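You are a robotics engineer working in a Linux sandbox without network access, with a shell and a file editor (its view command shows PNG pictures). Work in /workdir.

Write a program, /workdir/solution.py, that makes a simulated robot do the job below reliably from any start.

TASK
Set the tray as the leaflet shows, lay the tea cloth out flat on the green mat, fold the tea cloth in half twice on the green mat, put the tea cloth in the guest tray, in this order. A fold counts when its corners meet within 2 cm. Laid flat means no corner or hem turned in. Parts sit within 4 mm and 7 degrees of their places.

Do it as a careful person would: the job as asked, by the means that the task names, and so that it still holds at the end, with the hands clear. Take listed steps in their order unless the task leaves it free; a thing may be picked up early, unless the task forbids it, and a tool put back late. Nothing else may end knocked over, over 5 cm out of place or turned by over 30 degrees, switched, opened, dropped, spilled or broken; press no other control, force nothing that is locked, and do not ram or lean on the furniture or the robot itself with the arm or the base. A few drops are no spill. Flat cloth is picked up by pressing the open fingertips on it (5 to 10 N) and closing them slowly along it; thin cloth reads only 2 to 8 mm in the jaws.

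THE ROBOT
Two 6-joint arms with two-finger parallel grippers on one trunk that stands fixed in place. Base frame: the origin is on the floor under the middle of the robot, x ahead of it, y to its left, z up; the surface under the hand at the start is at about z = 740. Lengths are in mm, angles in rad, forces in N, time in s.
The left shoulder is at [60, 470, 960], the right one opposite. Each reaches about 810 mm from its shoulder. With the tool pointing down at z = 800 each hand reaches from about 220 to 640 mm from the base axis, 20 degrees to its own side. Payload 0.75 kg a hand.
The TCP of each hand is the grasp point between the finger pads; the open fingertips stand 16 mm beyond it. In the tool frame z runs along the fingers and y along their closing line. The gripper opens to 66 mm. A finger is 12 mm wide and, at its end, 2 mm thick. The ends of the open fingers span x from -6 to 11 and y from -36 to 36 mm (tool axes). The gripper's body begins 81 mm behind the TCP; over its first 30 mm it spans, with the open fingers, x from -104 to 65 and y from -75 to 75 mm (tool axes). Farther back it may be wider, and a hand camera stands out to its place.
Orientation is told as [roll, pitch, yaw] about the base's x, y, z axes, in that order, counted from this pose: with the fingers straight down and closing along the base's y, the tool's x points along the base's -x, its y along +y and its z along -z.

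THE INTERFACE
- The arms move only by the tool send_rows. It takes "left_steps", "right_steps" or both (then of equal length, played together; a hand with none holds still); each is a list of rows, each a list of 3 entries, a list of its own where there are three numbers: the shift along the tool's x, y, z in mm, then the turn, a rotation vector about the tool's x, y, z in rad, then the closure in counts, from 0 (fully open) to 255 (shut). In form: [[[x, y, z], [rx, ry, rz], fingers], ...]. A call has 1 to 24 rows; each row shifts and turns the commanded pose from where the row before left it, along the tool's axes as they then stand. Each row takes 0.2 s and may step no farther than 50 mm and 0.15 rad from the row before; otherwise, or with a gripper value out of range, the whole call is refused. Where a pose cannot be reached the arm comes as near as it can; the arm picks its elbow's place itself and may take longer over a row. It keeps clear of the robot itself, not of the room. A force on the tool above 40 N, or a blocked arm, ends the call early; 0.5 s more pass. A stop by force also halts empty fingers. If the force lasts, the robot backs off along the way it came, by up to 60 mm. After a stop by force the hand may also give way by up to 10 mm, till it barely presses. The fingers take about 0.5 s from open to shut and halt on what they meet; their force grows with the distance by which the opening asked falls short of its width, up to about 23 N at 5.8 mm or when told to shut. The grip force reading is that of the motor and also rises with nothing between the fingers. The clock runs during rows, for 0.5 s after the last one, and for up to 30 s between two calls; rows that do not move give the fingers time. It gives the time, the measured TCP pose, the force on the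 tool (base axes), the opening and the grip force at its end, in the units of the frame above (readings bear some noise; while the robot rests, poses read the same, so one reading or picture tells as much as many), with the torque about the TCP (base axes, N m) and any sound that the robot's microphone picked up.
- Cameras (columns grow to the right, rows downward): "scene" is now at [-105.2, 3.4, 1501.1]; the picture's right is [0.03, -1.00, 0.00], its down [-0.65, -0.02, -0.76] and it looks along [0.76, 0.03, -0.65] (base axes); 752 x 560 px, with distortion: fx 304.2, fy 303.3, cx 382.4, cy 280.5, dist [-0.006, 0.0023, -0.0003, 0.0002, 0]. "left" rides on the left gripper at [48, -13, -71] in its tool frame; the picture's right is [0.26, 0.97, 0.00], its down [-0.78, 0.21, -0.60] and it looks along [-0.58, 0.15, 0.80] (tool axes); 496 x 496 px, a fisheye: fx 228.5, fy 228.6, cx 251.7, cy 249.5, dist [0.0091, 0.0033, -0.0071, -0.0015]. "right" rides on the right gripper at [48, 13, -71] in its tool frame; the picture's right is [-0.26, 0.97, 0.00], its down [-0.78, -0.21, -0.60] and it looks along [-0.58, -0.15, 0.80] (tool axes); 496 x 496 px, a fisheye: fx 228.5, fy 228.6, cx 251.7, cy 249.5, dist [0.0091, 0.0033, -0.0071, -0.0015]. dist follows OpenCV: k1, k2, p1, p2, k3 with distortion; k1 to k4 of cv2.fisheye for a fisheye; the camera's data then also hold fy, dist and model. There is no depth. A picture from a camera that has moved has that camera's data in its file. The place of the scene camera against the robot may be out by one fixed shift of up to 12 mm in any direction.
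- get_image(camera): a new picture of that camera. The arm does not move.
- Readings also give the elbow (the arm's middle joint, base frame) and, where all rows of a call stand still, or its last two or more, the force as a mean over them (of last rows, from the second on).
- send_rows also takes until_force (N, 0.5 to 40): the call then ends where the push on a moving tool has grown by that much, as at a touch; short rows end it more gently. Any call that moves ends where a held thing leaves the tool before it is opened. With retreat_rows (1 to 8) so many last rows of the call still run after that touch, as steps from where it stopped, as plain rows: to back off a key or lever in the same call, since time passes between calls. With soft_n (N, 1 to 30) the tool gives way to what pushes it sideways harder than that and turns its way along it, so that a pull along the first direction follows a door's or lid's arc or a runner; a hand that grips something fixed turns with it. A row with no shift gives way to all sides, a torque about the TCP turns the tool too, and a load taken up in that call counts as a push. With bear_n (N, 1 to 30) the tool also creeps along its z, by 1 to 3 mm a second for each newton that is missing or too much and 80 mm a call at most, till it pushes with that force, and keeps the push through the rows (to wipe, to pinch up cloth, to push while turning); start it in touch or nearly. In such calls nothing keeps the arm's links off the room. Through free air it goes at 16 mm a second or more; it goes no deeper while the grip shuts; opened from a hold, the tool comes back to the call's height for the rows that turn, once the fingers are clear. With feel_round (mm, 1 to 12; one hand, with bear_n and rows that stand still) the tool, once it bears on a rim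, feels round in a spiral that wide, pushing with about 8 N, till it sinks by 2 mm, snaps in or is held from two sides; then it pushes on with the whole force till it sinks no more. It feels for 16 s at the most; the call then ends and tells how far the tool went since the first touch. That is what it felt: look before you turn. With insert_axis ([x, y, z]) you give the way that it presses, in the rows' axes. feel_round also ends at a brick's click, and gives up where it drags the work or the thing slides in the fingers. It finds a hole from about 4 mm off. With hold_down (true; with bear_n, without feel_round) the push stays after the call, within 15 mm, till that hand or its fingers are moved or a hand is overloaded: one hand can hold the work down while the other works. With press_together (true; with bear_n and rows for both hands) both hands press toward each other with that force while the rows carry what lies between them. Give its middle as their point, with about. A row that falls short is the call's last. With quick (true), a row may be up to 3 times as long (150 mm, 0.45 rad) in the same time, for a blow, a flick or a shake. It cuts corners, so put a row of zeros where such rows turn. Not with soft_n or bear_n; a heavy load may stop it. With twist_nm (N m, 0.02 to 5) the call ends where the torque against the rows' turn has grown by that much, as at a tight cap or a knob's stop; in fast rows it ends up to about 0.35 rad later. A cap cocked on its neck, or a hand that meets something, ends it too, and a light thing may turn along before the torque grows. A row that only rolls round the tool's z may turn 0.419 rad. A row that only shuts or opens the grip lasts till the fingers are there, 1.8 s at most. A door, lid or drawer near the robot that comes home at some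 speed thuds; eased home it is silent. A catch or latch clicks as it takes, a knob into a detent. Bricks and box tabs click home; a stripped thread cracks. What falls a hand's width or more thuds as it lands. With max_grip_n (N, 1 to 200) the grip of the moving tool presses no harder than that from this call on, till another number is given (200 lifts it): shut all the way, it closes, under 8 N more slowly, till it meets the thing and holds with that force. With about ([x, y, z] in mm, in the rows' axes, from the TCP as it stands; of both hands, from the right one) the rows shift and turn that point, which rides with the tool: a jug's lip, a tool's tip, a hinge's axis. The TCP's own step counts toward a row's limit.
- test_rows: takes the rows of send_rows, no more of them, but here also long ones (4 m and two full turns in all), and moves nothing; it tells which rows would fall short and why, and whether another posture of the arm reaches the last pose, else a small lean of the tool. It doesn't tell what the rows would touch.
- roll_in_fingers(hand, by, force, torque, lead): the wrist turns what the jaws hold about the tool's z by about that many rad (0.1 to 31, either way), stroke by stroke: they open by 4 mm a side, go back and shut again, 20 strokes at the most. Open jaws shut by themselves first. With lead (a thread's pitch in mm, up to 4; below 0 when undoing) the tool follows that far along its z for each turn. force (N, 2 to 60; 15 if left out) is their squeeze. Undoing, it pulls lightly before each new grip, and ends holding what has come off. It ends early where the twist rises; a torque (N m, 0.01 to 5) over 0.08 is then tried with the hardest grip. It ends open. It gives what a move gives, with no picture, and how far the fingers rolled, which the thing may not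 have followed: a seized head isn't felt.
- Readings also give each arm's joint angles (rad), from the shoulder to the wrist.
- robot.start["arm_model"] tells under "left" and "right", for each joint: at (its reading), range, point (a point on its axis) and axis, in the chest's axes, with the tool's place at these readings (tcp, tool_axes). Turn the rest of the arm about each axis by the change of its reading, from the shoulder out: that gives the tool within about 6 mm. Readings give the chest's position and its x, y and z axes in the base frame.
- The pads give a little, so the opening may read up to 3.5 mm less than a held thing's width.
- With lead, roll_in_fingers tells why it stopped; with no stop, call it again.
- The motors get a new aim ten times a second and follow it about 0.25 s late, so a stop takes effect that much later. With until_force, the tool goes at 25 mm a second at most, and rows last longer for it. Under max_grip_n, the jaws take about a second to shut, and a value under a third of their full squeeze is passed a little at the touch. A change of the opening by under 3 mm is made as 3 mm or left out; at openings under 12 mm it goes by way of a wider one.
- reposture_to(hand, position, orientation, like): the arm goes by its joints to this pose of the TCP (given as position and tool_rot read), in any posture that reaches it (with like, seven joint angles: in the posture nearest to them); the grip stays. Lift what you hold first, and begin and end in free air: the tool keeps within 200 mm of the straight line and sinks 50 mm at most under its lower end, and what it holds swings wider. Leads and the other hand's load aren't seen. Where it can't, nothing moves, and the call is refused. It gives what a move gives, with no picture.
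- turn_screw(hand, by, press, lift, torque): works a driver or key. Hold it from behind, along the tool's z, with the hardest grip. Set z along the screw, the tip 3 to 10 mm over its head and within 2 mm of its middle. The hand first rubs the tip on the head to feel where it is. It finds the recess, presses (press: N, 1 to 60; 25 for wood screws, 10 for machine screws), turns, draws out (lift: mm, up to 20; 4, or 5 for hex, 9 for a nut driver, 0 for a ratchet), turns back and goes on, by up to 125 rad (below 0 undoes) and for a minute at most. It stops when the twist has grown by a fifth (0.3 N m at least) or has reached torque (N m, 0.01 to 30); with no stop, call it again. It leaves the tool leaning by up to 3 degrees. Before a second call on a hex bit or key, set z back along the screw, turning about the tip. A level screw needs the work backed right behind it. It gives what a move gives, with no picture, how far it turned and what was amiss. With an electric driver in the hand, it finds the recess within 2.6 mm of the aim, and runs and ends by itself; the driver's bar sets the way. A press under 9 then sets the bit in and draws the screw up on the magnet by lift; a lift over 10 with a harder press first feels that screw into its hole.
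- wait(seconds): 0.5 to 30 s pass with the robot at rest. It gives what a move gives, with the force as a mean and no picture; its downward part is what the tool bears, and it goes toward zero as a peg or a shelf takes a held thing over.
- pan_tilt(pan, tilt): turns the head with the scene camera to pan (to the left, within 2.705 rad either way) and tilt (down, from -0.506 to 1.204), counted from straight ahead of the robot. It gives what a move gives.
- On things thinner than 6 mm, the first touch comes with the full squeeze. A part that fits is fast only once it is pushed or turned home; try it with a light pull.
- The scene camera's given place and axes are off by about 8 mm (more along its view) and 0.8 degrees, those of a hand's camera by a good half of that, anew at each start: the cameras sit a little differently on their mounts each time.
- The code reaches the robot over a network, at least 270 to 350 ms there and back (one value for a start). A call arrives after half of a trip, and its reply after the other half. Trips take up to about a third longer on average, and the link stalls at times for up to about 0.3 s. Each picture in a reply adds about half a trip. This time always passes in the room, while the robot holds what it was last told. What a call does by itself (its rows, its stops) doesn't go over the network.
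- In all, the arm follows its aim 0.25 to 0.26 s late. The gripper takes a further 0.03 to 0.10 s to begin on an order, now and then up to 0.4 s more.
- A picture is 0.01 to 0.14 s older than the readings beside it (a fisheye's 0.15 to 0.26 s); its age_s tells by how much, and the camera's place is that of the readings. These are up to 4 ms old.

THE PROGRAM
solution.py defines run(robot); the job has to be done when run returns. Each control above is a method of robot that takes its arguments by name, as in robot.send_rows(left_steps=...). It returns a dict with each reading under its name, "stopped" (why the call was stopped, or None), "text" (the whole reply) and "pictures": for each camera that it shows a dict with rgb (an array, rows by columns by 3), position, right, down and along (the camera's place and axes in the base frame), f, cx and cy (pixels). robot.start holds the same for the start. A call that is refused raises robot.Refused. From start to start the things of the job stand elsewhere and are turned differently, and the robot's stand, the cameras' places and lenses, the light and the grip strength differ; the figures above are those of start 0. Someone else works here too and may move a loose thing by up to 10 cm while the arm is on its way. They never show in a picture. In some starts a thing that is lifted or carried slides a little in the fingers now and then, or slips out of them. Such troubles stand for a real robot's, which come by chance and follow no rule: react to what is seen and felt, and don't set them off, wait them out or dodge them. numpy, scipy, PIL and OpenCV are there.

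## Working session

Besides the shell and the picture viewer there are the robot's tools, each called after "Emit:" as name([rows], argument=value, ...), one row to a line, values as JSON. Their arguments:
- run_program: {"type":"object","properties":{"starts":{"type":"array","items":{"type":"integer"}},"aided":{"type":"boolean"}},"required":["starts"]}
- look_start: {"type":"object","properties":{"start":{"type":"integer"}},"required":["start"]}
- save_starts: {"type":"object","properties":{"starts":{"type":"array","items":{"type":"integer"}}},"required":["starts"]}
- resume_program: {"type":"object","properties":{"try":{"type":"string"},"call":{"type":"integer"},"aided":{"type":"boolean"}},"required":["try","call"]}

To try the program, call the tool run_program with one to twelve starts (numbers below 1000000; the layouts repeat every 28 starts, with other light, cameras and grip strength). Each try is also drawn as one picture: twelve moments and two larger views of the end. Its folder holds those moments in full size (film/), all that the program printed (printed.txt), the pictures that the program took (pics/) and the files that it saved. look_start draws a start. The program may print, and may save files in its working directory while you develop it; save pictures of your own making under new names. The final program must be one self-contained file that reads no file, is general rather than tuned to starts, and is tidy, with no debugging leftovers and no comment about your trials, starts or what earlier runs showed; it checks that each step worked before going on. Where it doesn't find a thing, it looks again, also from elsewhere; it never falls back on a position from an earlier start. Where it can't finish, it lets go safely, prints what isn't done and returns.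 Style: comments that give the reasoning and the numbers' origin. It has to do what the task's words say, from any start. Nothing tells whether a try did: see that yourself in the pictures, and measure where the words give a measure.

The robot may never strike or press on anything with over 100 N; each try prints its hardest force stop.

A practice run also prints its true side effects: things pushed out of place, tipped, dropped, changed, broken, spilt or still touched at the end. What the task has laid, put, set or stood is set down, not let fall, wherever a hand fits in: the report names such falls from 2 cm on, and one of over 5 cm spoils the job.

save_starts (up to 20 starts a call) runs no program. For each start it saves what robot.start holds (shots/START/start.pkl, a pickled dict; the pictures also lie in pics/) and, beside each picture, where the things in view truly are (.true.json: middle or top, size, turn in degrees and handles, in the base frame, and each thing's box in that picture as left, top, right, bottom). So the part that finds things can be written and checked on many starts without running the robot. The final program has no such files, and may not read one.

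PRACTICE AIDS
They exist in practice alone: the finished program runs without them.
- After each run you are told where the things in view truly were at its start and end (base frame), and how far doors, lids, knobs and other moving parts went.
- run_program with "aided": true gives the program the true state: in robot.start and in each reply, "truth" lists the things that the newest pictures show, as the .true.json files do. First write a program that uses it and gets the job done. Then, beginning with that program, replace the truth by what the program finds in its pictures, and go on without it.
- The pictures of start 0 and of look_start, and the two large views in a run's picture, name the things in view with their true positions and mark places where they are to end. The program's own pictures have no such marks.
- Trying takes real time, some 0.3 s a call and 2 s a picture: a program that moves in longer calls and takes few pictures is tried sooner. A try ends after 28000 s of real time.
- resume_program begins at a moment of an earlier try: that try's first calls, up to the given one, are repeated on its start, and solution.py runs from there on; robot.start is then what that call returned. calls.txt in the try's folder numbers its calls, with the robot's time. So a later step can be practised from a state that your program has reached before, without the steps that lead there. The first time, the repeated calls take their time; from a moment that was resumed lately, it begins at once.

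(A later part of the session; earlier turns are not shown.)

Emit:
run_program(starts=[57,58,64,65,70,72,73,74,77,78,82,60], aided=true)

```text
start 57: the program ran to its end; ended at 543 s after 215 calls; force stops 0; side effects: none; picture: runs/110_start57/film.png
truly, at the start (base frame, mm): drip bowl middle [536.0, 141.0, 755.0], turned -33.0 degrees; tea mug middle [731.0, 277.0, 777.0], turned 37.0 degrees; tea infuser middle [546.0, 336.0, 764.0], turned -108.0 degrees; mug lid middle [690.0, 407.0, 754.0], turned 83.0 degrees; tea cloth middle [384.0, 236.0, 760.0], its own corners [[303.0, 311.0, 750.0], [321.0, 142.0, 749.0], [455.0, 152.0, 745.0], [458.0, 329.0, 745.0]], 32% lying open; green mat top [465.0, -70.0, 740.0], turned -90.0 degrees; tray top [413.0, -400.0, 746.0], turned -90.0 degrees; bamboo basket middle [386.0, 236.0, 755.0], turned -86.0 degrees
truly, at the end (base frame, mm): drip bowl middle [536.0, 141.0, 755.0], turned -33.0 degrees; tea mug middle [731.0, 277.0, 777.0], turned 37.0 degrees; tea infuser middle [546.0, 336.0, 764.0], turned -108.0 degrees; mug lid middle [690.0, 407.0, 754.0], turned 83.0 degrees; tea cloth middle [408.0, -398.0, 751.0], its own corners [[493.0, -340.0, 753.0], [490.0, -336.0, 749.0], [481.0, -341.0, 761.0], [474.0, -322.0, 747.0]], 27% lying open; green mat top [465.0, -70.0, 740.0], turned -90.0 degrees; tray top [413.0, -400.0, 746.0], turned -90.0 degrees; guest tray middle [460.0, -400.0, 748.0], turned -180.0 degrees

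start 58: the program ran to its end; ended at 468 s after 200 calls; force stops 0; side effects: none; picture: runs/110_start58/film.png
truly, at the start (base frame, mm): drip bowl middle [573.0, 312.0, 755.0], turned -35.0 degrees; tea mug middle [638.0, 443.0, 777.0], turned 71.0 degrees; tea infuser middle [713.0, 342.0, 764.0], turned 13.0 degrees; mug lid middle [548.0, 469.0, 754.0], turned -72.0 degrees; tea cloth middle [367.0, 293.0, 760.0], its own corners [[287.0, 369.0, 750.0], [302.0, 200.0, 749.0], [437.0, 208.0, 745.0], [442.0, 386.0, 745.0]], 32% lying open; green mat top [415.0, 80.0, 740.0], turned -90.0 degrees; tray top [363.0, -250.0, 746.0], turned -90.0 degrees; bamboo basket middle [368.0, 293.0, 755.0], turned -87.0 degrees; guest tray middle [410.0, -250.0, 748.0], turned 180.0 degrees; guest tray leaflet middle [696.0, 19.0, 873.0], turned -83.0 degrees
truly, at the end (base frame, mm): drip bowl middle [573.0, 312.0, 755.0], turned -35.0 degrees; tea mug middle [638.0, 443.0, 777.0], turned 71.0 degrees; tea infuser middle [713.0, 342.0, 764.0], turned 13.0 degrees; mug lid middle [548.0, 469.0, 754.0], turned -72.0 degrees; tea cloth middle [350.0, -253.0, 752.0], its own corners [[406.0, -161.0, 747.0], [431.0, -196.0, 752.0], [423.0, -184.0, 747.0], [410.0, -190.0, 762.0]], 27% lying open; green mat top [415.0, 80.0, 740.0], turned -90.0 degrees; tray top [363.0, -241.0, 746.0], turned -91.0 degrees; red tin middle [360.0, -920.0, 750.0], turned -90.0 degrees; bamboo basket middle [367.0, 323.0, 755.0], turned -87.0 degrees; tea cake middle [480.0, -930.0, 750.0], turned -90.0 degrees

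start 64: the program ran to its end; ended at 585 s after 228 calls; force stops 0; side effects: none; picture: runs/110_start64/film.png
truly, at the start (base frame, mm): drip bowl middle [688.0, 400.0, 755.0], turned 149.0 degrees; tea mug middle [639.0, 197.0, 777.0], turned -136.0 degrees; tea infuser middle [722.0, 298.0, 764.0], turned -75.0 degrees; mug lid middle [509.0, 395.0, 754.0], turned -118.0 degrees; tea cloth middle [381.0, 159.0, 760.0], its own corners [[287.0, 217.0, 750.0], [337.0, 55.0, 749.0], [467.0, 91.0, 745.0], [435.0, 265.0, 745.0]], 32% lying open; green mat top [465.0, -70.0, 740.0], turned -90.0 degrees; tray top [413.0, -400.0, 746.0], turned -90.0 degrees; bamboo basket middle [382.0, 160.0, 755.0], turned -75.0 degrees; guest tray middle [460.0, -400.0, 748.0], turned 180.0 degrees
truly, at the end (base frame, mm): drip bowl middle [688.0, 400.0, 755.0], turned 149.0 degrees; tea mug middle [639.0, 197.0, 777.0], turned -136.0 degrees; tea infuser middle [722.0, 298.0, 764.0], turned -75.0 degrees; mug lid middle [509.0, 395.0, 754.0], turned -118.0 degrees; tea cloth middle [404.0, -412.0, 752.0], its own corners [[485.0, -352.0, 754.0], [481.0, -360.0, 747.0], [457.0, -348.0, 751.0], [469.0, -336.0, 751.0]], 26% lying open; green mat top [465.0, -70.0, 740.0], turned -90.0 degrees; tray top [413.0, -400.0, 746.0], turned -90.0 degrees; guest tray middle [460.0, -400.0, 748.0], turned -180.0 degrees

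start 65: the program ran to its end; ended at 496 s after 199 calls; force stops 0; side effects: none; picture: runs/110_start65/film.png
truly, at the start (base frame, mm): drip bowl middle [526.0, 368.0, 755.0], turned 5.0 degrees; tea mug middle [691.0, 249.0, 777.0], turned 165.0 degrees; tea infuser middle [639.0, 360.0, 764.0], turned 148.0 degrees; mug lid middle [521.0, 493.0, 754.0], turned 139.0 degrees; tea cloth middle [376.0, 328.0, 760.0], its own corners [[295.0, 403.0, 750.0], [313.0, 234.0, 749.0], [448.0, 244.0, 745.0], [450.0, 422.0, 745.0]], 33% lying open; green mat top [465.0, 30.0, 740.0], turned -90.0 degrees; tray top [413.0, -300.0, 746.0], turned -90.0 degrees; bamboo basket middle [378.0, 328.0, 755.0], turned -86.0 degrees; guest tray middle [460.0, -300.0, 748.0], turned -180.0 degrees
truly, at the end (base frame, mm): drip bowl middle [526.0, 368.0, 755.0], turned 5.0 degrees; tea mug middle [691.0, 249.0, 777.0], turned 165.0 degrees; tea infuser middle [639.0, 360.0, 764.0], turned 148.0 degrees; mug lid middle [521.0, 493.0, 754.0], turned 139.0 degrees; tea cloth middle [414.0, -307.0, 752.0], its own corners [[498.0, -238.0, 754.0], [494.0, -243.0, 747.0], [484.0, -264.0, 771.0], [481.0, -243.0, 763.0]], 26% lying open; green mat top [465.0, 30.0, 740.0], turned -90.0 degrees; tray top [413.0, -300.0, 746.0], turned -90.0 degrees; bamboo basket middle [378.0, 328.0, 755.0], turned -86.0 degrees; red tin middle [410.0, -970.0, 750.0], turned -90.0 degrees

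start 70: the program ran to its end; ended at 573 s after 228 calls; force stops 0; side effects: none; picture: runs/110_start70/film.png
truly, at the start (base frame, mm): drip bowl middle [545.0, 394.0, 755.0], turned 175.0 degrees; tea mug middle [604.0, 204.0, 777.0], turned -75.0 degrees; tea infuser middle [726.0, 281.0, 764.0], turned 142.0 degrees; mug lid middle [609.0, 306.0, 754.0], turned -152.0 degrees; tea cloth middle [392.0, 307.0, 760.0], its own corners [[312.0, 383.0, 750.0], [327.0, 214.0, 749.0], [462.0, 222.0, 745.0], [467.0, 399.0, 745.0]], 32% lying open; green mat top [465.0, -70.0, 740.0], turned -90.0 degrees; tray top [413.0, -400.0, 746.0], turned -90.0 degrees; bamboo basket middle [394.0, 307.0, 755.0], turned -87.0 degrees; guest tray middle [460.0, -400.0, 748.0], turned 180.0 degrees
truly, at the end (base frame, mm): drip bowl middle [545.0, 394.0, 755.0], turned 175.0 degrees; tea mug middle [604.0, 204.0, 777.0], turned -75.0 degrees; tea infuser middle [726.0, 281.0, 764.0], turned 142.0 degrees; mug lid middle [609.0, 306.0, 754.0], turned -152.0 degrees; tea cloth middle [407.0, -117.0, 746.0], its own corners [[472.0, -38.0, 741.0], [473.0, -81.0, 775.0], [474.0, -54.0, 743.0], [497.0, -61.0, 742.0]], 29% lying open; green mat top [465.0, -70.0, 740.0], turned -90.0 degrees; tray top [413.0, -400.0, 746.0], turned -90.0 degrees; guest tray middle [460.0, -400.0, 748.0], turned 180.0 degrees; bamboo basket middle [394.0, 307.0, 755.0], turned -87.0 degrees

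start 72: the program ran to its end; ended at 563 s after 215 calls; force stops 0; side effects: none; picture: runs/110_start72/film.png
truly, at the start (base frame, mm): drip bowl middle [580.0, 385.0, 755.0], turned -159.0 degrees; tea mug middle [622.0, 260.0, 777.0], turned -115.0 degrees; tea infuser middle [753.0, 381.0, 764.0], turned 43.0 degrees; mug lid middle [689.0, 485.0, 754.0], turned 38.0 degrees; tea cloth middle [388.0, 286.0, 760.0], its own corners [[310.0, 364.0, 750.0], [322.0, 195.0, 749.0], [456.0, 200.0, 745.0], [465.0, 377.0, 745.0]], 32% lying open; green mat top [465.0, 30.0, 740.0], turned -90.0 degrees; tray top [413.0, -300.0, 746.0], turned -90.0 degrees; bamboo basket middle [390.0, 287.0, 755.0], turned -88.0 degrees
truly, at the end (base frame, mm): drip bowl middle [580.0, 385.0, 755.0], turned -159.0 degrees; tea mug middle [622.0, 260.0, 777.0], turned -115.0 degrees; tea infuser middle [753.0, 381.0, 764.0], turned 43.0 degrees; mug lid middle [689.0, 485.0, 754.0], turned 38.0 degrees; tea cloth middle [372.0, -115.0, 746.0], its own corners [[446.0, -185.0, 742.0], [440.0, -184.0, 741.0], [450.0, -163.0, 743.0], [449.0, -161.0, 742.0]], 25% lying open; green mat top [465.0, 30.0, 740.0], turned -90.0 degrees; tray top [413.0, -300.0, 746.0], turned -90.0 degrees; red tin middle [410.0, -970.0, 750.0], turned -90.0 degrees; bamboo basket middle [388.0, 312.0, 755.0], turned -89.0 degrees

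start 73: the program ran to its end; ended at 428 s after 172 calls; force stops 0; side effects: none; picture: runs/110_start73/film.png
truly, at the start (base frame, mm): drip bowl middle [535.0, 477.0, 755.0], turned 147.0 degrees; tea mug middle [664.0, 272.0, 777.0], turned 97.0 degrees; tea infuser middle [578.0, 272.0, 764.0], turned 132.0 degrees; mug lid middle [695.0, 392.0, 754.0], turned -105.0 degrees; tea cloth middle [386.0, 272.0, 760.0], its own corners [[329.0, 367.0, 750.0], [299.0, 200.0, 749.0], [431.0, 172.0, 745.0], [483.0, 342.0, 745.0]], 32% lying open; green mat top [465.0, -20.0, 740.0], turned -90.0 degrees; tray top [413.0, -350.0, 746.0], turned -90.0 degrees; bamboo basket middle [387.0, 272.0, 755.0], turned -102.0 degrees; guest tray middle [460.0, -350.0, 748.0], turned 180.0 degrees
truly, at the end (base frame, mm): drip bowl middle [535.0, 477.0, 755.0], turned 147.0 degrees; tea mug middle [664.0, 272.0, 777.0], turned 97.0 degrees; tea infuser middle [578.0, 272.0, 764.0], turned 132.0 degrees; mug lid middle [695.0, 392.0, 754.0], turned -105.0 degrees; tea cloth middle [400.0, -355.0, 752.0], its own corners [[454.0, -268.0, 759.0], [481.0, -289.0, 750.0], [471.0, -278.0, 747.0], [468.0, -302.0, 760.0]], 27% lying open; green mat top [465.0, -20.0, 740.0], turned -90.0 degrees; tray top [413.0, -350.0, 746.0], turned -90.0 degrees; guest tray middle [460.0, -350.0, 748.0], turned 180.0 degrees

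start 74: the program ran to its end; ended at 566 s after 220 calls; force stops 0; side effects: none; picture: runs/110_start74/film.png
truly, at the start (base frame, mm): drip bowl middle [587.0, 402.0, 755.0], turned -148.0 degrees; tea mug middle [742.0, 437.0, 777.0], turned -61.0 degrees; tea infuser middle [753.0, 345.0, 764.0], turned 76.0 degrees; mug lid middle [627.0, 505.0, 754.0], turned -81.0 degrees; tea cloth middle [398.0, 379.0, 760.0], its own corners [[301.0, 433.0, 750.0], [359.0, 273.0, 749.0], [487.0, 315.0, 745.0], [446.0, 488.0, 745.0]], 32% lying open; green mat top [465.0, 30.0, 740.0], turned -90.0 degrees; tray top [413.0, -300.0, 746.0], turned -90.0 degrees; bamboo basket middle [399.0, 380.0, 755.0], turned -72.0 degrees
truly, at the end (base frame, mm): drip bowl middle [587.0, 402.0, 755.0], turned -148.0 degrees; tea mug middle [742.0, 437.0, 777.0], turned -61.0 degrees; tea infuser middle [753.0, 345.0, 764.0], turned 76.0 degrees; mug lid middle [627.0, 505.0, 754.0], turned -81.0 degrees; tea cloth middle [409.0, -319.0, 753.0], its own corners [[487.0, -258.0, 752.0], [487.0, -260.0, 751.0], [477.0, -259.0, 752.0], [470.0, -276.0, 751.0]], 24% lying open; green mat top [465.0, 30.0, 740.0], turned -90.0 degrees; tray top [413.0, -300.0, 746.0], turned -90.0 degrees; bamboo basket middle [399.0, 380.0, 755.0], turned -72.0 degrees; red tin middle [410.0, -970.0, 750.0], turned -90.0 degrees

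start 77: the program ran to its end; ended at 424 s after 173 calls; force stops 0; side effects: none; picture: runs/110_start77/film.png
truly, at the start (base frame, mm): drip bowl middle [590.0, 265.0, 755.0], turned -100.0 degrees; tea mug middle [434.0, 448.0, 777.0], turned 85.0 degrees; tea infuser middle [701.0, 356.0, 764.0], turned -9.0 degrees; mug lid middle [588.0, 361.0, 754.0], turned -70.0 degrees; tea cloth middle [378.0, 235.0, 760.0], its own corners [[308.0, 321.0, 750.0], [303.0, 151.0, 749.0], [438.0, 143.0, 745.0], [464.0, 318.0, 745.0]], 32% lying open; green mat top [465.0, -70.0, 740.0], turned -90.0 degrees; tray top [413.0, -400.0, 746.0], turned -90.0 degrees; bamboo basket middle [379.0, 236.0, 755.0], turned -94.0 degrees; guest tray middle [460.0, -400.0, 748.0], turned -180.0 degrees
truly, at the end (base frame, mm): drip bowl middle [590.0, 265.0, 755.0], turned -100.0 degrees; tea mug middle [434.0, 448.0, 777.0], turned 85.0 degrees; tea infuser middle [701.0, 356.0, 764.0], turned -9.0 degrees; mug lid middle [588.0, 361.0, 754.0], turned -70.0 degrees; tea cloth middle [398.0, -404.0, 753.0], its own corners [[452.0, -316.0, 747.0], [473.0, -338.0, 752.0], [468.0, -324.0, 747.0], [463.0, -350.0, 755.0]], 27% lying open; green mat top [465.0, -70.0, 740.0], turned -90.0 degrees; tray top [413.0, -400.0, 746.0], turned -90.0 degrees; guest tray middle [460.0, -400.0, 748.0], turned -180.0 degrees

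start 78: the program ran to its end; ended at 594 s after 242 calls; force stops 0; side effects: none; picture: runs/110_start78/film.png
truly, at the start (base frame, mm): drip bowl middle [605.0, 271.0, 755.0], turned -81.0 degrees; tea mug middle [740.0, 322.0, 777.0], turned 99.0 degrees; tea infuser middle [618.0, 445.0, 764.0], turned -53.0 degrees; mug lid middle [527.0, 377.0, 754.0], turned 92.0 degrees; tea cloth middle [361.0, 362.0, 760.0], its own corners [[282.0, 439.0, 750.0], [296.0, 270.0, 749.0], [430.0, 276.0, 745.0], [437.0, 454.0, 745.0]], 32% lying open; green mat top [465.0, 30.0, 740.0], turned -90.0 degrees; tray top [413.0, -300.0, 746.0], turned -90.0 degrees; bamboo basket middle [363.0, 362.0, 755.0], turned -88.0 degrees
truly, at the end (base frame, mm): drip bowl middle [605.0, 271.0, 755.0], turned -81.0 degrees; tea mug middle [740.0, 322.0, 777.0], turned 99.0 degrees; tea infuser middle [618.0, 445.0, 764.0], turned -53.0 degrees; mug lid middle [527.0, 377.0, 754.0], turned 92.0 degrees; tea cloth middle [404.0, -312.0, 752.0], its own corners [[479.0, -250.0, 754.0], [480.0, -246.0, 750.0], [471.0, -236.0, 747.0], [471.0, -270.0, 777.0]], 25% lying open; green mat top [465.0, 30.0, 740.0], turned -90.0 degrees; tray top [413.0, -300.0, 746.0], turned -90.0 degrees; bamboo basket middle [363.0, 362.0, 755.0], turned -88.0 degrees; red tin middle [410.0, -970.0, 750.0], turned -90.0 degrees

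start 82: the program ran to its end; ended at 576 s after 228 calls; force stops 0; side effects: none; picture: runs/110_start82/film.png
truly, at the start (base frame, mm): drip bowl middle [605.0, 430.0, 755.0], turned 135.0 degrees; tea mug middle [540.0, 234.0, 777.0], turned -115.0 degrees; tea infuser middle [593.0, 332.0, 764.0], turned 91.0 degrees; mug lid middle [712.0, 299.0, 754.0], turned 69.0 degrees; tea cloth middle [365.0, 235.0, 760.0], its own corners [[289.0, 315.0, 750.0], [296.0, 145.0, 749.0], [431.0, 147.0, 745.0], [444.0, 324.0, 745.0]], 32% lying open; green mat top [465.0, -70.0, 740.0], turned -90.0 degrees; tray top [413.0, -400.0, 746.0], turned -90.0 degrees; bamboo basket middle [367.0, 235.0, 755.0], turned -90.0 degrees
truly, at the end (base frame, mm): drip bowl middle [605.0, 430.0, 755.0], turned 135.0 degrees; tea mug middle [540.0, 234.0, 777.0], turned -115.0 degrees; tea infuser middle [593.0, 332.0, 764.0], turned 91.0 degrees; mug lid middle [712.0, 299.0, 754.0], turned 69.0 degrees; tea cloth middle [386.0, -113.0, 747.0], its own corners [[456.0, -187.0, 749.0], [454.0, -184.0, 746.0], [454.0, -175.0, 758.0], [469.0, -165.0, 741.0]], 25% lying open; green mat top [465.0, -70.0, 740.0], turned -90.0 degrees; tray top [413.0, -400.0, 746.0], turned -90.0 degrees; guest tray middle [460.0, -400.0, 748.0], turned -180.0 degrees

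start 60: the program ran to its end; ended at 409 s after 164 calls; force stops 0; side effects: none; picture: runs/110_start60/film.png
truly, at the start (base frame, mm): drip bowl middle [659.0, 155.0, 755.0], turned 97.0 degrees; tea mug middle [549.0, 311.0, 777.0], turned -140.0 degrees; tea infuser middle [487.0, 432.0, 764.0], turned -38.0 degrees; mug lid middle [682.0, 267.0, 754.0], turned -170.0 degrees; tea cloth middle [384.0, 255.0, 760.0], its own corners [[316.0, 343.0, 750.0], [305.0, 174.0, 749.0], [439.0, 161.0, 745.0], [472.0, 335.0, 745.0]], 32% lying open; green mat top [465.0, -70.0, 740.0], turned -90.0 degrees; tray top [413.0, -400.0, 746.0], turned -90.0 degrees; bamboo basket middle [385.0, 256.0, 755.0], turned -96.0 degrees; guest tray middle [460.0, -400.0, 748.0], turned -180.0 degrees
truly, at the end (base frame, mm): drip bowl middle [659.0, 155.0, 755.0], turned 97.0 degrees; tea mug middle [549.0, 311.0, 777.0], turned -140.0 degrees; tea infuser middle [487.0, 432.0, 764.0], turned -38.0 degrees; mug lid middle [682.0, 267.0, 754.0], turned -170.0 degrees; tea cloth middle [403.0, -403.0, 752.0], its own corners [[467.0, -332.0, 751.0], [479.0, -330.0, 749.0], [469.0, -321.0, 747.0], [463.0, -360.0, 774.0]], 27% lying open; green mat top [465.0, -70.0, 740.0], turned -90.0 degrees; tray top [413.0, -400.0, 746.0], turned -90.0 degrees; guest tray middle [460.0, -400.0, 748.0], turned -180.0 degrees
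```

```bash
cd /workdir; cat sm.py; python3 sm.py 110
```

```text
"sm.py run [start]: short account"
import sys,glob,re
for d in sorted(glob.glob(f'runs/{sys.argv[1]}_start*'),key=lambda d:int(d.split('start')[1])):
    if len(sys.argv)>2 and d.split('start')[1] not in sys.argv[2].split(','): continue
    o=[]
    for l in open(d+'/out.txt'):
        m=re.match(r'\[(\d+)\] (.*)',l)
        if not m:
            if 'Error' in l or 'Trouble' in l: o.append('!!'+l.strip()[:70])
            continue
        n,t=m.groups(); w=t.split()
        if w[0]=='SURVEY':
            k=re.search(r'area (\S+) (lack (\S+)|box \d+ \d+) (\S+)',t); g=eval(t[t.rindex('['):])
            o.append('%s%s'%(k[4][1:] if k[4][0]=='0' else k[4],'/L'+k[3] if k[3] else '')+(str(g).replace(' ','') if w[1] in('second_fold','into_tray') else str(sorted(g)[:2]).replace(' ','') if w[1]=='first_fold' else '')+('@'+n if w[1] in ('first_fold','second_fold') else ''))
        elif w[0]=='>': o.append({'hang_and_lay':'H'+''.join(x[0] for x in w[2:4]),'stroke':'s','out_of_basket':'B','draw_out':'D','first_fold':'F1','second_fold':'F2','into_tray':'T','turn_strip':'TU','recover':'R(%s@%s)'%(' '.join(w[2:])[-38:],n)}.get(w[1],w[1]))
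        elif w[0] in('strip','packet') and w[1]=='None': o.append('no-'+w[0])
        elif w[0] in('DONE','real'): o.append(t)
    print(d[5:],' '.join(o))
110_start57 .32 B .59 HTT .68 HTT .98/L1.5 s 1.00/L0.4 F1 F2 .26[3,14,28,14,14,29]@173 slide_packet .28 T .28[6,22,27,10,11,21] slide_packet .28 slide_packet .27 .27 DONE [5, 20, 26, 10, 12, 21] [ 9.  -5.2] real 1008.99
110_start58 .32 B .48 D .69 make_room .70 HTT .93/L3.4 s .98/L1.5 s 1.00/L0.5 F1 F2 .27[33,6,14,17,16,22]@172 slide_packet .27 T .27[43,14,29,14,29,22] .27[43,14,29,14,29,22] DONE [43, 14, 29, 14, 29, 22] [-0.2 -1.3] real 833.42
110_start60 .32 B .65 HTT .90/L4.8 s .99/L0.7 F1 F2 .26[9,31,16,14,19,25]@135 slide_packet .26 T .27[12,39,28,13,11,34] .27[12,39,28,13,11,34] DONE [12, 39, 28, 13, 11, 34] [ 2.4 -8.2] real 797.89
110_start64 .32 B .49 D .60 make_room .61 HTT .80 HTT .95/L2.2 s 1.00/L0.6 F1 F2 .24[9,33,46,44,50,46]@197 slide_packet .24 slide_packet .24 T .26[9,17,23,27,28,27] !!if J.arms.reply['time']>globals().get('LIMIT',1e9): raise TimeoutError !!TimeoutError real 997.77
110_start65 .33 B .56 HTT .72 HTT .96/L2.4 s .99/L0.8 F1 F2 .26[8,14,20,13,18,20]@170 slide_packet .26 T .26[6,21,18,23,30,13] .26[6,21,18,23,30,13] DONE [6, 21, 18, 23, 30, 13] [  8.4 -14.7] real 911.64
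110_start70 .32 B .55 HTT .82/L7.9 s .86 HTT .92/L4.9 s .94 HTT .94/L3.1 s .96/L1.9 s .99/L1.0 F1 F2 .29[44,23,34,28,16,32]@220 slide_packet .29 !!if J.arms.reply['time']>globals().get('LIMIT',1e9): raise TimeoutError !!TimeoutError real 928.40
110_start72 .32 B .55 make_room .56 HTT .83/L7.2 s .86/L6.2 s .93/L3.4 s .91/L3.7 s .89/L4.7 s .90/L4.1 HTT .97/L2.3 s 1.00/L0.8 F1 F2 .25[6,2,24,23,22,25]@215 !!if J.arms.reply['time']>globals().get('LIMIT',1e9): raise TimeoutError !!TimeoutError real 875.25
110_start73 .32 B .66 HTT .92/L3.8 s .97/L2.4 s 1.00/L0.7 F1 F2 .28[38,11,28,17,21,16]@144 slide_packet .28 T .27[34,24,37,15,20,18] .27[34,24,37,15,20,18] DONE [34, 24, 37, 15, 20, 18] [-0.4 -9.7] real 741.81
110_start74 .32 B .65 HTT .83/L8.0 s .89/L4.8 s .93 HTT .97/L2.1 s .98/L1.1 s 1.00/L0.6 F1 F2 .24[3,15,25,9,10,23]@195 slide_packet .25 T .24[2,18,25,10,10,23] !!if J.arms.reply['time']>globals().get('LIMIT',1e9): raise TimeoutError !!TimeoutError real 957.83
110_start77 .32 B .57 HTT .91/L4.6 s .99/L1.7 s 1.00/L0.8 F1 F2 .28[25,20,26,15,11,14]@144 slide_packet .27 T .27[30,26,36,15,18,16] .27[30,26,36,15,18,16] DONE [30, 26, 36, 15, 18, 16] [-3.5 -9.6] real 776.78
110_start78 .32 B .51 HTT .74 HFT .92/L4.2 s .91/L4.3 s .97/L2.5 s .95 HTT .93/L2.9 s .96/L1.9 s 1.00/L0.7 F1 F2 .26[6,28,17,12,13,23]@216 slide_packet .26 T .25[4,34,22,13,16,26] !!if J.arms.reply['time']>globals().get('LIMIT',1e9): raise TimeoutError !!TimeoutError real 1073.26
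110_start82 .32 B .52 HTT .80/L8.5 s .84/L6.6 s .88/L5.1 s .92/L3.0 s .96/L2.2 s .98/L1.3 s .96/L1.8 s .97/L1.6 HTT .99/L1.4 s 1.00/L0.5 F1 F2 .25[4,18,26,9,12,24]@228 !!if J.arms.reply['time']>globals().get('LIMIT',1e9): raise TimeoutError !!TimeoutError real 886.66
```

```bash
cd /workdir && cat devhead.py; cut -c1-260 runs/110_start57/out.txt | tail -42
```

```text
# ---- dev harness
import pickle as _pk, sys as _sys, time as _time, traceback as _tb, base64 as _b64
np.set_printoptions(precision=1,suppress=True,linewidth=220)
LOG=[]; _OUT=[]
def P(*a):
    _OUT.append('[%d] '%(len(LOG)-1+OFFSET[0])+' '.join(('%.2f'%x if isinstance(x,float) else str(x)) for x in a))
OFFSET=[0]
class Rec:
    def __init__(s,robot): s._r=robot; s.start=robot.start; s.Refused=robot.Refused; LOG.append(('start',None,robot.start))
    def __getattr__(s,n):
        def f(**k):
            r=getattr(s._r,n)(**k); LOG.append((n,k,r))
            if r.get('stopped'): P('STOP',r['stopped'][:110])
            for l in r['text'].split('\n'):
                if 'reach' in l or 'sound' in l or 'short' in l: P('TEXT',l[:160])
            return r
        return f
def truth(name,arms=None):
    for n,k,r in LOG[::-1]:
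        for t in r.get('truth') or []:
            if t['name']==name: return t
def tomine(arms,p):
    m=np.array(truth('green mat')['top'],float); p=np.array(p,float)
    return at(world(arms.calibration.value['mat'],p[...,:2]-m[:2]),p[...,2])
SNAP={}
def snap(arms,**extra):
    d={k:v for k,v in arms.__dict__.items() if k not in('robot','reply','calibration')}
    SNAP[len(LOG)-1+OFFSET[0]]=_pk.dumps((d,arms.calibration.value,dict(extra,gain=arms.calibration.gain))); P('SNAP')
def restore(robot,blob):
    d,v,extra=_pk.loads(_b64.b64decode(blob)); a=Arms.__new__(Arms); a.__dict__.update(d); a.robot=robot
    a.calibration=Calibration(v['mat'],v['tray']); a.calibration.value=v; a.calibration.gain=extra.get('gain',{}); return a,extra
def harness(f):
    def go(robot):
        t=_time.time()
        try: f(Rec(robot))
        except Exception: P(_tb.format_exc())
        finally:
            P('real',_time.time()-t); open('out.txt','w').write('\n'.join(_OUT)+'\n'); _pk.dump(LOG,open('log.pkl','wb')); _pk.dump(SNAP,open('snap.pkl','wb'))
    return go
def cl(A,tag=''):
    A.look('scene'); t=truth('tea cloth'); P('CLOTH',tag,np.array(t['own_corners']).astype(int).tolist(),t['lies_open'],t['top_z'],{k:v for k,v in t.items() if k not in('name','centre','corners','top_z','own_corners','lies_open')}); return tomine(A,t['own_corners'])
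def err(A,h,pose,tag=''): p,R=A.pose(h); P(tag,h,'err',p-pose[0],np.degrees(turn_of(R@pose[1].T)),'F',A.force[h],'w',A.opening[h],A.reply[h+'_grasp_force'],A.reply['time'])

def resume(robot):
    "the snapshot whose left joints are those of robot.start"
    st=robot.start
    if 'left_position' not in st: st=robot.wait(seconds=0.5); OFFSET[1:]=[1]
    a=Arms.__new__(Arms); a.q={}; a.opening={}; a.force={}; a._read(st)
    k=min(BLOBS,key=lambda k:abs(np.array(BLOBS[k][1])-a.q['left']).max()); OFFSET[0]=BLOBS[k][0]; P('RESUME',k)
    A,extra=restore(robot,BLOBS[k][2]); A._read(st); return A,extra
def sides_of(c): c=np.array(c,float)[:,:2]; return norm(c-np.roll(c,-1,0)).round().astype(int).tolist()
def gaps():
    c=np.array(truth('tea cloth')['own_corners'],float); d=[norm(c[i,:2]-c[j,:2]) for i,j in ((0,1),(3,2),(0,3),(1,2),(0,2),(1,3))]
    return np.round(d).astype(int).tolist()
def traced(name):
    def f(self,*a,**k):
        P('>',name,*[x for x in a if isinstance(x,(bool,str,Trouble,np.bool_))],*[{h:c.tip.round().tolist() for h,c in x.items()} for x in a if isinstance(x,dict) and isinstance(list(x.values())[0],Corner)])
        self.last=name; return getattr(Cloth,name)(self,*a,**k)
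    return f
class Dev(Cloth):
    last='in'; stop=False
    def survey(J):
        s=Cloth.survey(J); t=truth('tea cloth'); LOG[-1][1]['survey']=J.last[:6]; c=s.square()
        P('SURVEY',J.last,'t',int(J.arms.reply['time']),'area %.2f'%(s.area/9e4),'lack %.1f'%J.lack_of(s,c) if c else 'box %d %d'%tuple(s.size),t['lies_open'],t['top_z'],np.array(t['own_corners']).astype(int).tolist(),gaps()); snap(J.arms,things=J.room.things)
        if J.arms.reply['time']>globals().get('LIMIT',1e9): raise TimeoutError
        return s
    def bear_down(J,poses,force):
        r=Cloth.bear_down(J,poses,force); A=J.arms
        if J.last[:6] in('first_','second','into_t','out_of'):
            P('press',*[(h[0],'x %.1f y %.1f z %.1f roll %.1f tilt %.0f F %.0f up %.0f'%(*((A.pose(h)[0]-p)@R)[:2],(A.pose(h)[0]-p)[2],np.degrees(A.pose(h)[1][2,1]),np.degrees(np.arccos(-R[2,2])),A.force[h][2],r[h])) for h,(p,R) in poses.items()])
        return r
    def pinch(J,poses,opening,*a,**k):
        if J.last[:6]=='first_':
            C=tomine(J.arms,truth('tea cloth')['own_corners']); P('aim off',[round(float((C[np.argsort(norm(C-p))[:2]].mean(0)-p)@R[:,1]),1) for p,R in poses.values()])
        r=Cloth.pinch(J,poses,opening,*a,**k); P('pinched',[J.arms.opening[h] for h in poses],truth('tea cloth')['own_corners']); return r
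    def strip(J,shape):
        J.measured=None; r=Cloth.strip(J,shape); P('strip',r,J.measured)
        if r is None and J.last in('stroke','first_fold','recover') and J.stop: raise TimeoutError
        return r
    def packet(J,shape,yaw):
        J.measured=None; r=Cloth.packet(J,shape,yaw); b=J.compartment(); P('packet',r,J.measured,'in tray',local(b,shape.outline).min(0),local(b,shape.outline).max(0))
        for h in CLOSE:
            tip=truth('tea cloth')['own_corners'][0]; J.arms.move({h:J.arms.reaching(h,at(np.array(tip)+[-25,-25,0],830.),.8)},opening=66.); J.arms.grip([h],[66.]); J.arms.look(h); LOG[-1][1]['survey']='close'
        if r is None and STOP: raise TimeoutError
        return r
    def make_room(J,shape):
        w=J.free_width(); r=Cloth.make_room(J,shape)
        if r: P('> make_room',w,J.room.things['basket'][0]); J.last='room'
        return r
    def note(J,tag):
        st(J.arms,tag)
        if tag in PICS:
            for h in HANDS: J.arms.look(h); LOG[-1][1]['survey']=tag
    def see_foot(J,goal):
        r=Cloth.see_foot(J,goal); LOG[-1][1]['survey']='foot'; J.arms.look('scene'); C=tomine(J.arms,truth('tea cloth')['own_corners']); P('foot goal',goal,'seen',r,'%.2f'%r[2],'true',C.round().astype(int).tolist(),gaps()[:4]); return r
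    def stroke(J,lines):
        last=J.last; J.last='stroke'; r=Cloth.stroke(J,lines)
        if r: P('> stroke',{h:(np.round(p[0]).tolist(),np.round(p[-1]-p[0]).tolist()) for h,p in lines.items()})
        return r
    def slip_off(J,hands):
        if J.last[:6]!='first_':
            st(J.arms,'down')
            for h in hands: J.arms.look(h); LOG[-1][1]['survey']='down'
        Cloth.slip_off(J,hands)
for n in ('recover','out_of_basket','draw_out','hang_and_lay','first_fold','second_fold','into_tray','slide_packet'): setattr(Dev,n,traced(n))
def job(A,extra={}):
    room=Room(); room.things.update({k:(p,2*(s+r) if OLD else s,t,r) for k,(p,s,t,r) in extra.get('things',{}).items()}); room.put('tray',A.calibration.value['tray'],TRAY_SIZE,TRAY_TOP); return Dev(A,room)
OLD=False; CLOSE=(); STOP=True; PICS=('under','shut')
print=P
def st(A,tag,pics=False):
    A.look('scene'); LOG[-1][1]['survey']=tag; t=truth('tea cloth'); c=tomine(A,t['own_corners']); ps=[A.pose(h)[0] for h in HANDS]
    P(tag,'tips',np.round(ps).astype(int).tolist(),'w',[A.opening[h] for h in HANDS],'C',c.round().astype(int).tolist(),gaps()[:4],t['top_z'])
    if pics: A.look('left'); A.look('right')
    return c
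[111] > stroke {'left': ([321.0, 73.0], [-7.0, 8.0]), 'right': ([582.0, -180.0], [13.0, -3.0])}
[113] SURVEY stroke t 257 area 0.97 lack 0.4 1.00 747.00 [[313, -200, 746], [612, -183, 741], [595, 111, 741], [297, 97, 744]] [299, 298, 297, 294, 420, 421]
[113] SNAP
[113] > first_fold
[117] aim off [1.8, -1.2]
[119] press ('l', 'x 1.3 y 1.3 z 0.7 roll 0.4 tilt 0 F 7 up -2') ('r', 'x 0.3 y 0.4 z 2.1 roll 0.2 tilt 0 F 8 up -2')
[122] pinched [2.2, 2.0] [[336.0, -198.0, 747.0], [580.0, -186.0, 741.0], [565.0, 112.0, 741.0], [324.0, 99.0, 744.0]]
[125] {'left': np.float64(-0.04365706666146707), 'right': np.float64(-6.887174400070393)}
[127] lifted tips [[448, 91, 904], [463, -170, 908]] w [2.2, 2.0] C [[455, -202, 771], [461, -198, 775], [452, 98, 769], [449, 98, 772]] [7, 3, 300, 296] 921.00
[139] laid tips [[345, -58, 758], [290, -640, 984]] w [2.2, 32.2] C [[638, -166, 749], [637, -164, 743], [336, -186, 742], [339, -181, 746]] [2, 5, 300, 301] 768.00
[139] > second_fold
[141] raised tips [[370, -92, 845], [289, -639, 984]] w [2.2, 32.2] C [[637, -166, 749], [637, -164, 743], [337, -174, 742], [340, -168, 748]] [2, 7, 297, 300] 855.00
[146] under tips [[372, -94, 851], [358, -154, 760]] w [2.2, 65.9] C [[637, -166, 749], [636, -164, 743], [339, -166, 741], [344, -159, 749]] [2, 9, 293, 297] 861.00
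[149] shut tips [[372, -94, 852], [359, -153, 760]] w [2.2, 2.4] C [[637, -166, 749], [636, -165, 743], [343, -160, 741], [345, -159, 749]] [1, 2, 292, 293] 862.00
[156] foot goal [ 450.  -100.    -1.6] seen [ 464.1 -117.1   -1.6] -1.57 true [[460, -191, 749], [459, -189, 743], [283, -167, 870], [282, -160, 879]] [2, 7, 181, 178]
[160] down tips [[428, -56, 754], [424, -160, 752]] w [2.4, 2.4] C [[461, -189, 753], [459, -189, 744], [411, -183, 748], [418, -177, 750]] [2, 10, 46, 49] 767.00
[173] SURVEY second_fold t 434 area 0.24 box 156 158 0.26 764.00 [[462, -190, 749], [459, -189, 742], [467, -177, 760], [476, -166, 741]] [3, 14, 28, 14, 14, 29]
[173] SNAP
[173] packet [ 403.6 -117.9    0. ] (array([156.5, 158.2]), 0.9770228841939114) in tray [205.6 -68.9] [366.8  89.3]
[173] > slide_packet
[181] SURVEY slide_packet t 465 area 0.27 box 170 161 0.28 761.00 [[494, -52, 747], [493, -56, 741], [483, -46, 756], [476, -34, 741]] [4, 14, 25, 14, 13, 28]
[181] SNAP
[181] packet [ 421.3 -117.3    1.5] (array([170.2, 162. ]), 1.0649643551095362) in tray [203.2 -89. ] [366.8  80.3]
[181] > into_tray
[188] press ('r', 'x -0.3 y 0.5 z 1.9 roll 4.6 tilt 5 F 11 up 3')
[192] tab tips [[288, 640, 990], [419, -164, 759]] w [59.4, 7.8] C [[494, -51, 746], [492, -53, 741], [483, -52, 756], [474, -32, 741]] [3, 22, 28, 9] 784.00
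[195] stowed tips [[288, 640, 991], [412, -463, 761]] w [59.4, 7.8] C [[495, -354, 753], [492, -349, 748], [483, -355, 762], [476, -335, 748]] [6, 21, 27, 11] 788.00
[199] SURVEY into_tray t 503 area 0.25 box 156 170 0.28 769.00 [[496, -349, 753], [493, -344, 748], [485, -350, 761], [477, -330, 747]] [6, 22, 27, 10, 11, 21]
[199] SNAP
[199] packet [ 421.3 -421.8    1.6] (array([156.8, 170.5]), 1.0176891061195483) in tray [-102.9  -88.7] [68.1 68.1]
[199] > slide_packet
[207] SURVEY slide_packet t 522 area 0.26 box 163 167 0.28 769.00 [[498, -348, 753], [494, -343, 748], [486, -349, 761], [479, -330, 747]] [6, 20, 26, 10, 12, 20]
[207] SNAP
[207] packet [ 422.3 -420.9    1.5] (array([163.4, 167.6]), 1.0288312886803515) in tray [-101.9  -91. ] [68.2 70.7]
[207] > slide_packet
[213] SURVEY slide_packet t 539 area 0.26 box 164 165 0.27 769.00 [[493, -340, 753], [490, -336, 749], [481, -341, 761], [474, -322, 747]] [5, 20, 26, 10, 12, 21]
[213] SNAP
[213] packet [ 416.6 -412.6    1.5] (array([164.2, 165.2]), 1.0250119312780392) in tray [-91.9 -86. ] [75.1 77.4]
[215] SURVEY slide_packet t 542 area 0.26 box 166 162 0.27 769.00 [[493, -340, 753], [490, -336, 749], [481, -341, 761], [474, -322, 747]] [5, 20, 26, 10, 12, 21]
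[215] SNAP
[215] DONE [5, 20, 26, 10, 12, 21] [ 9.  -5.2]
[215] real 1008.99
```

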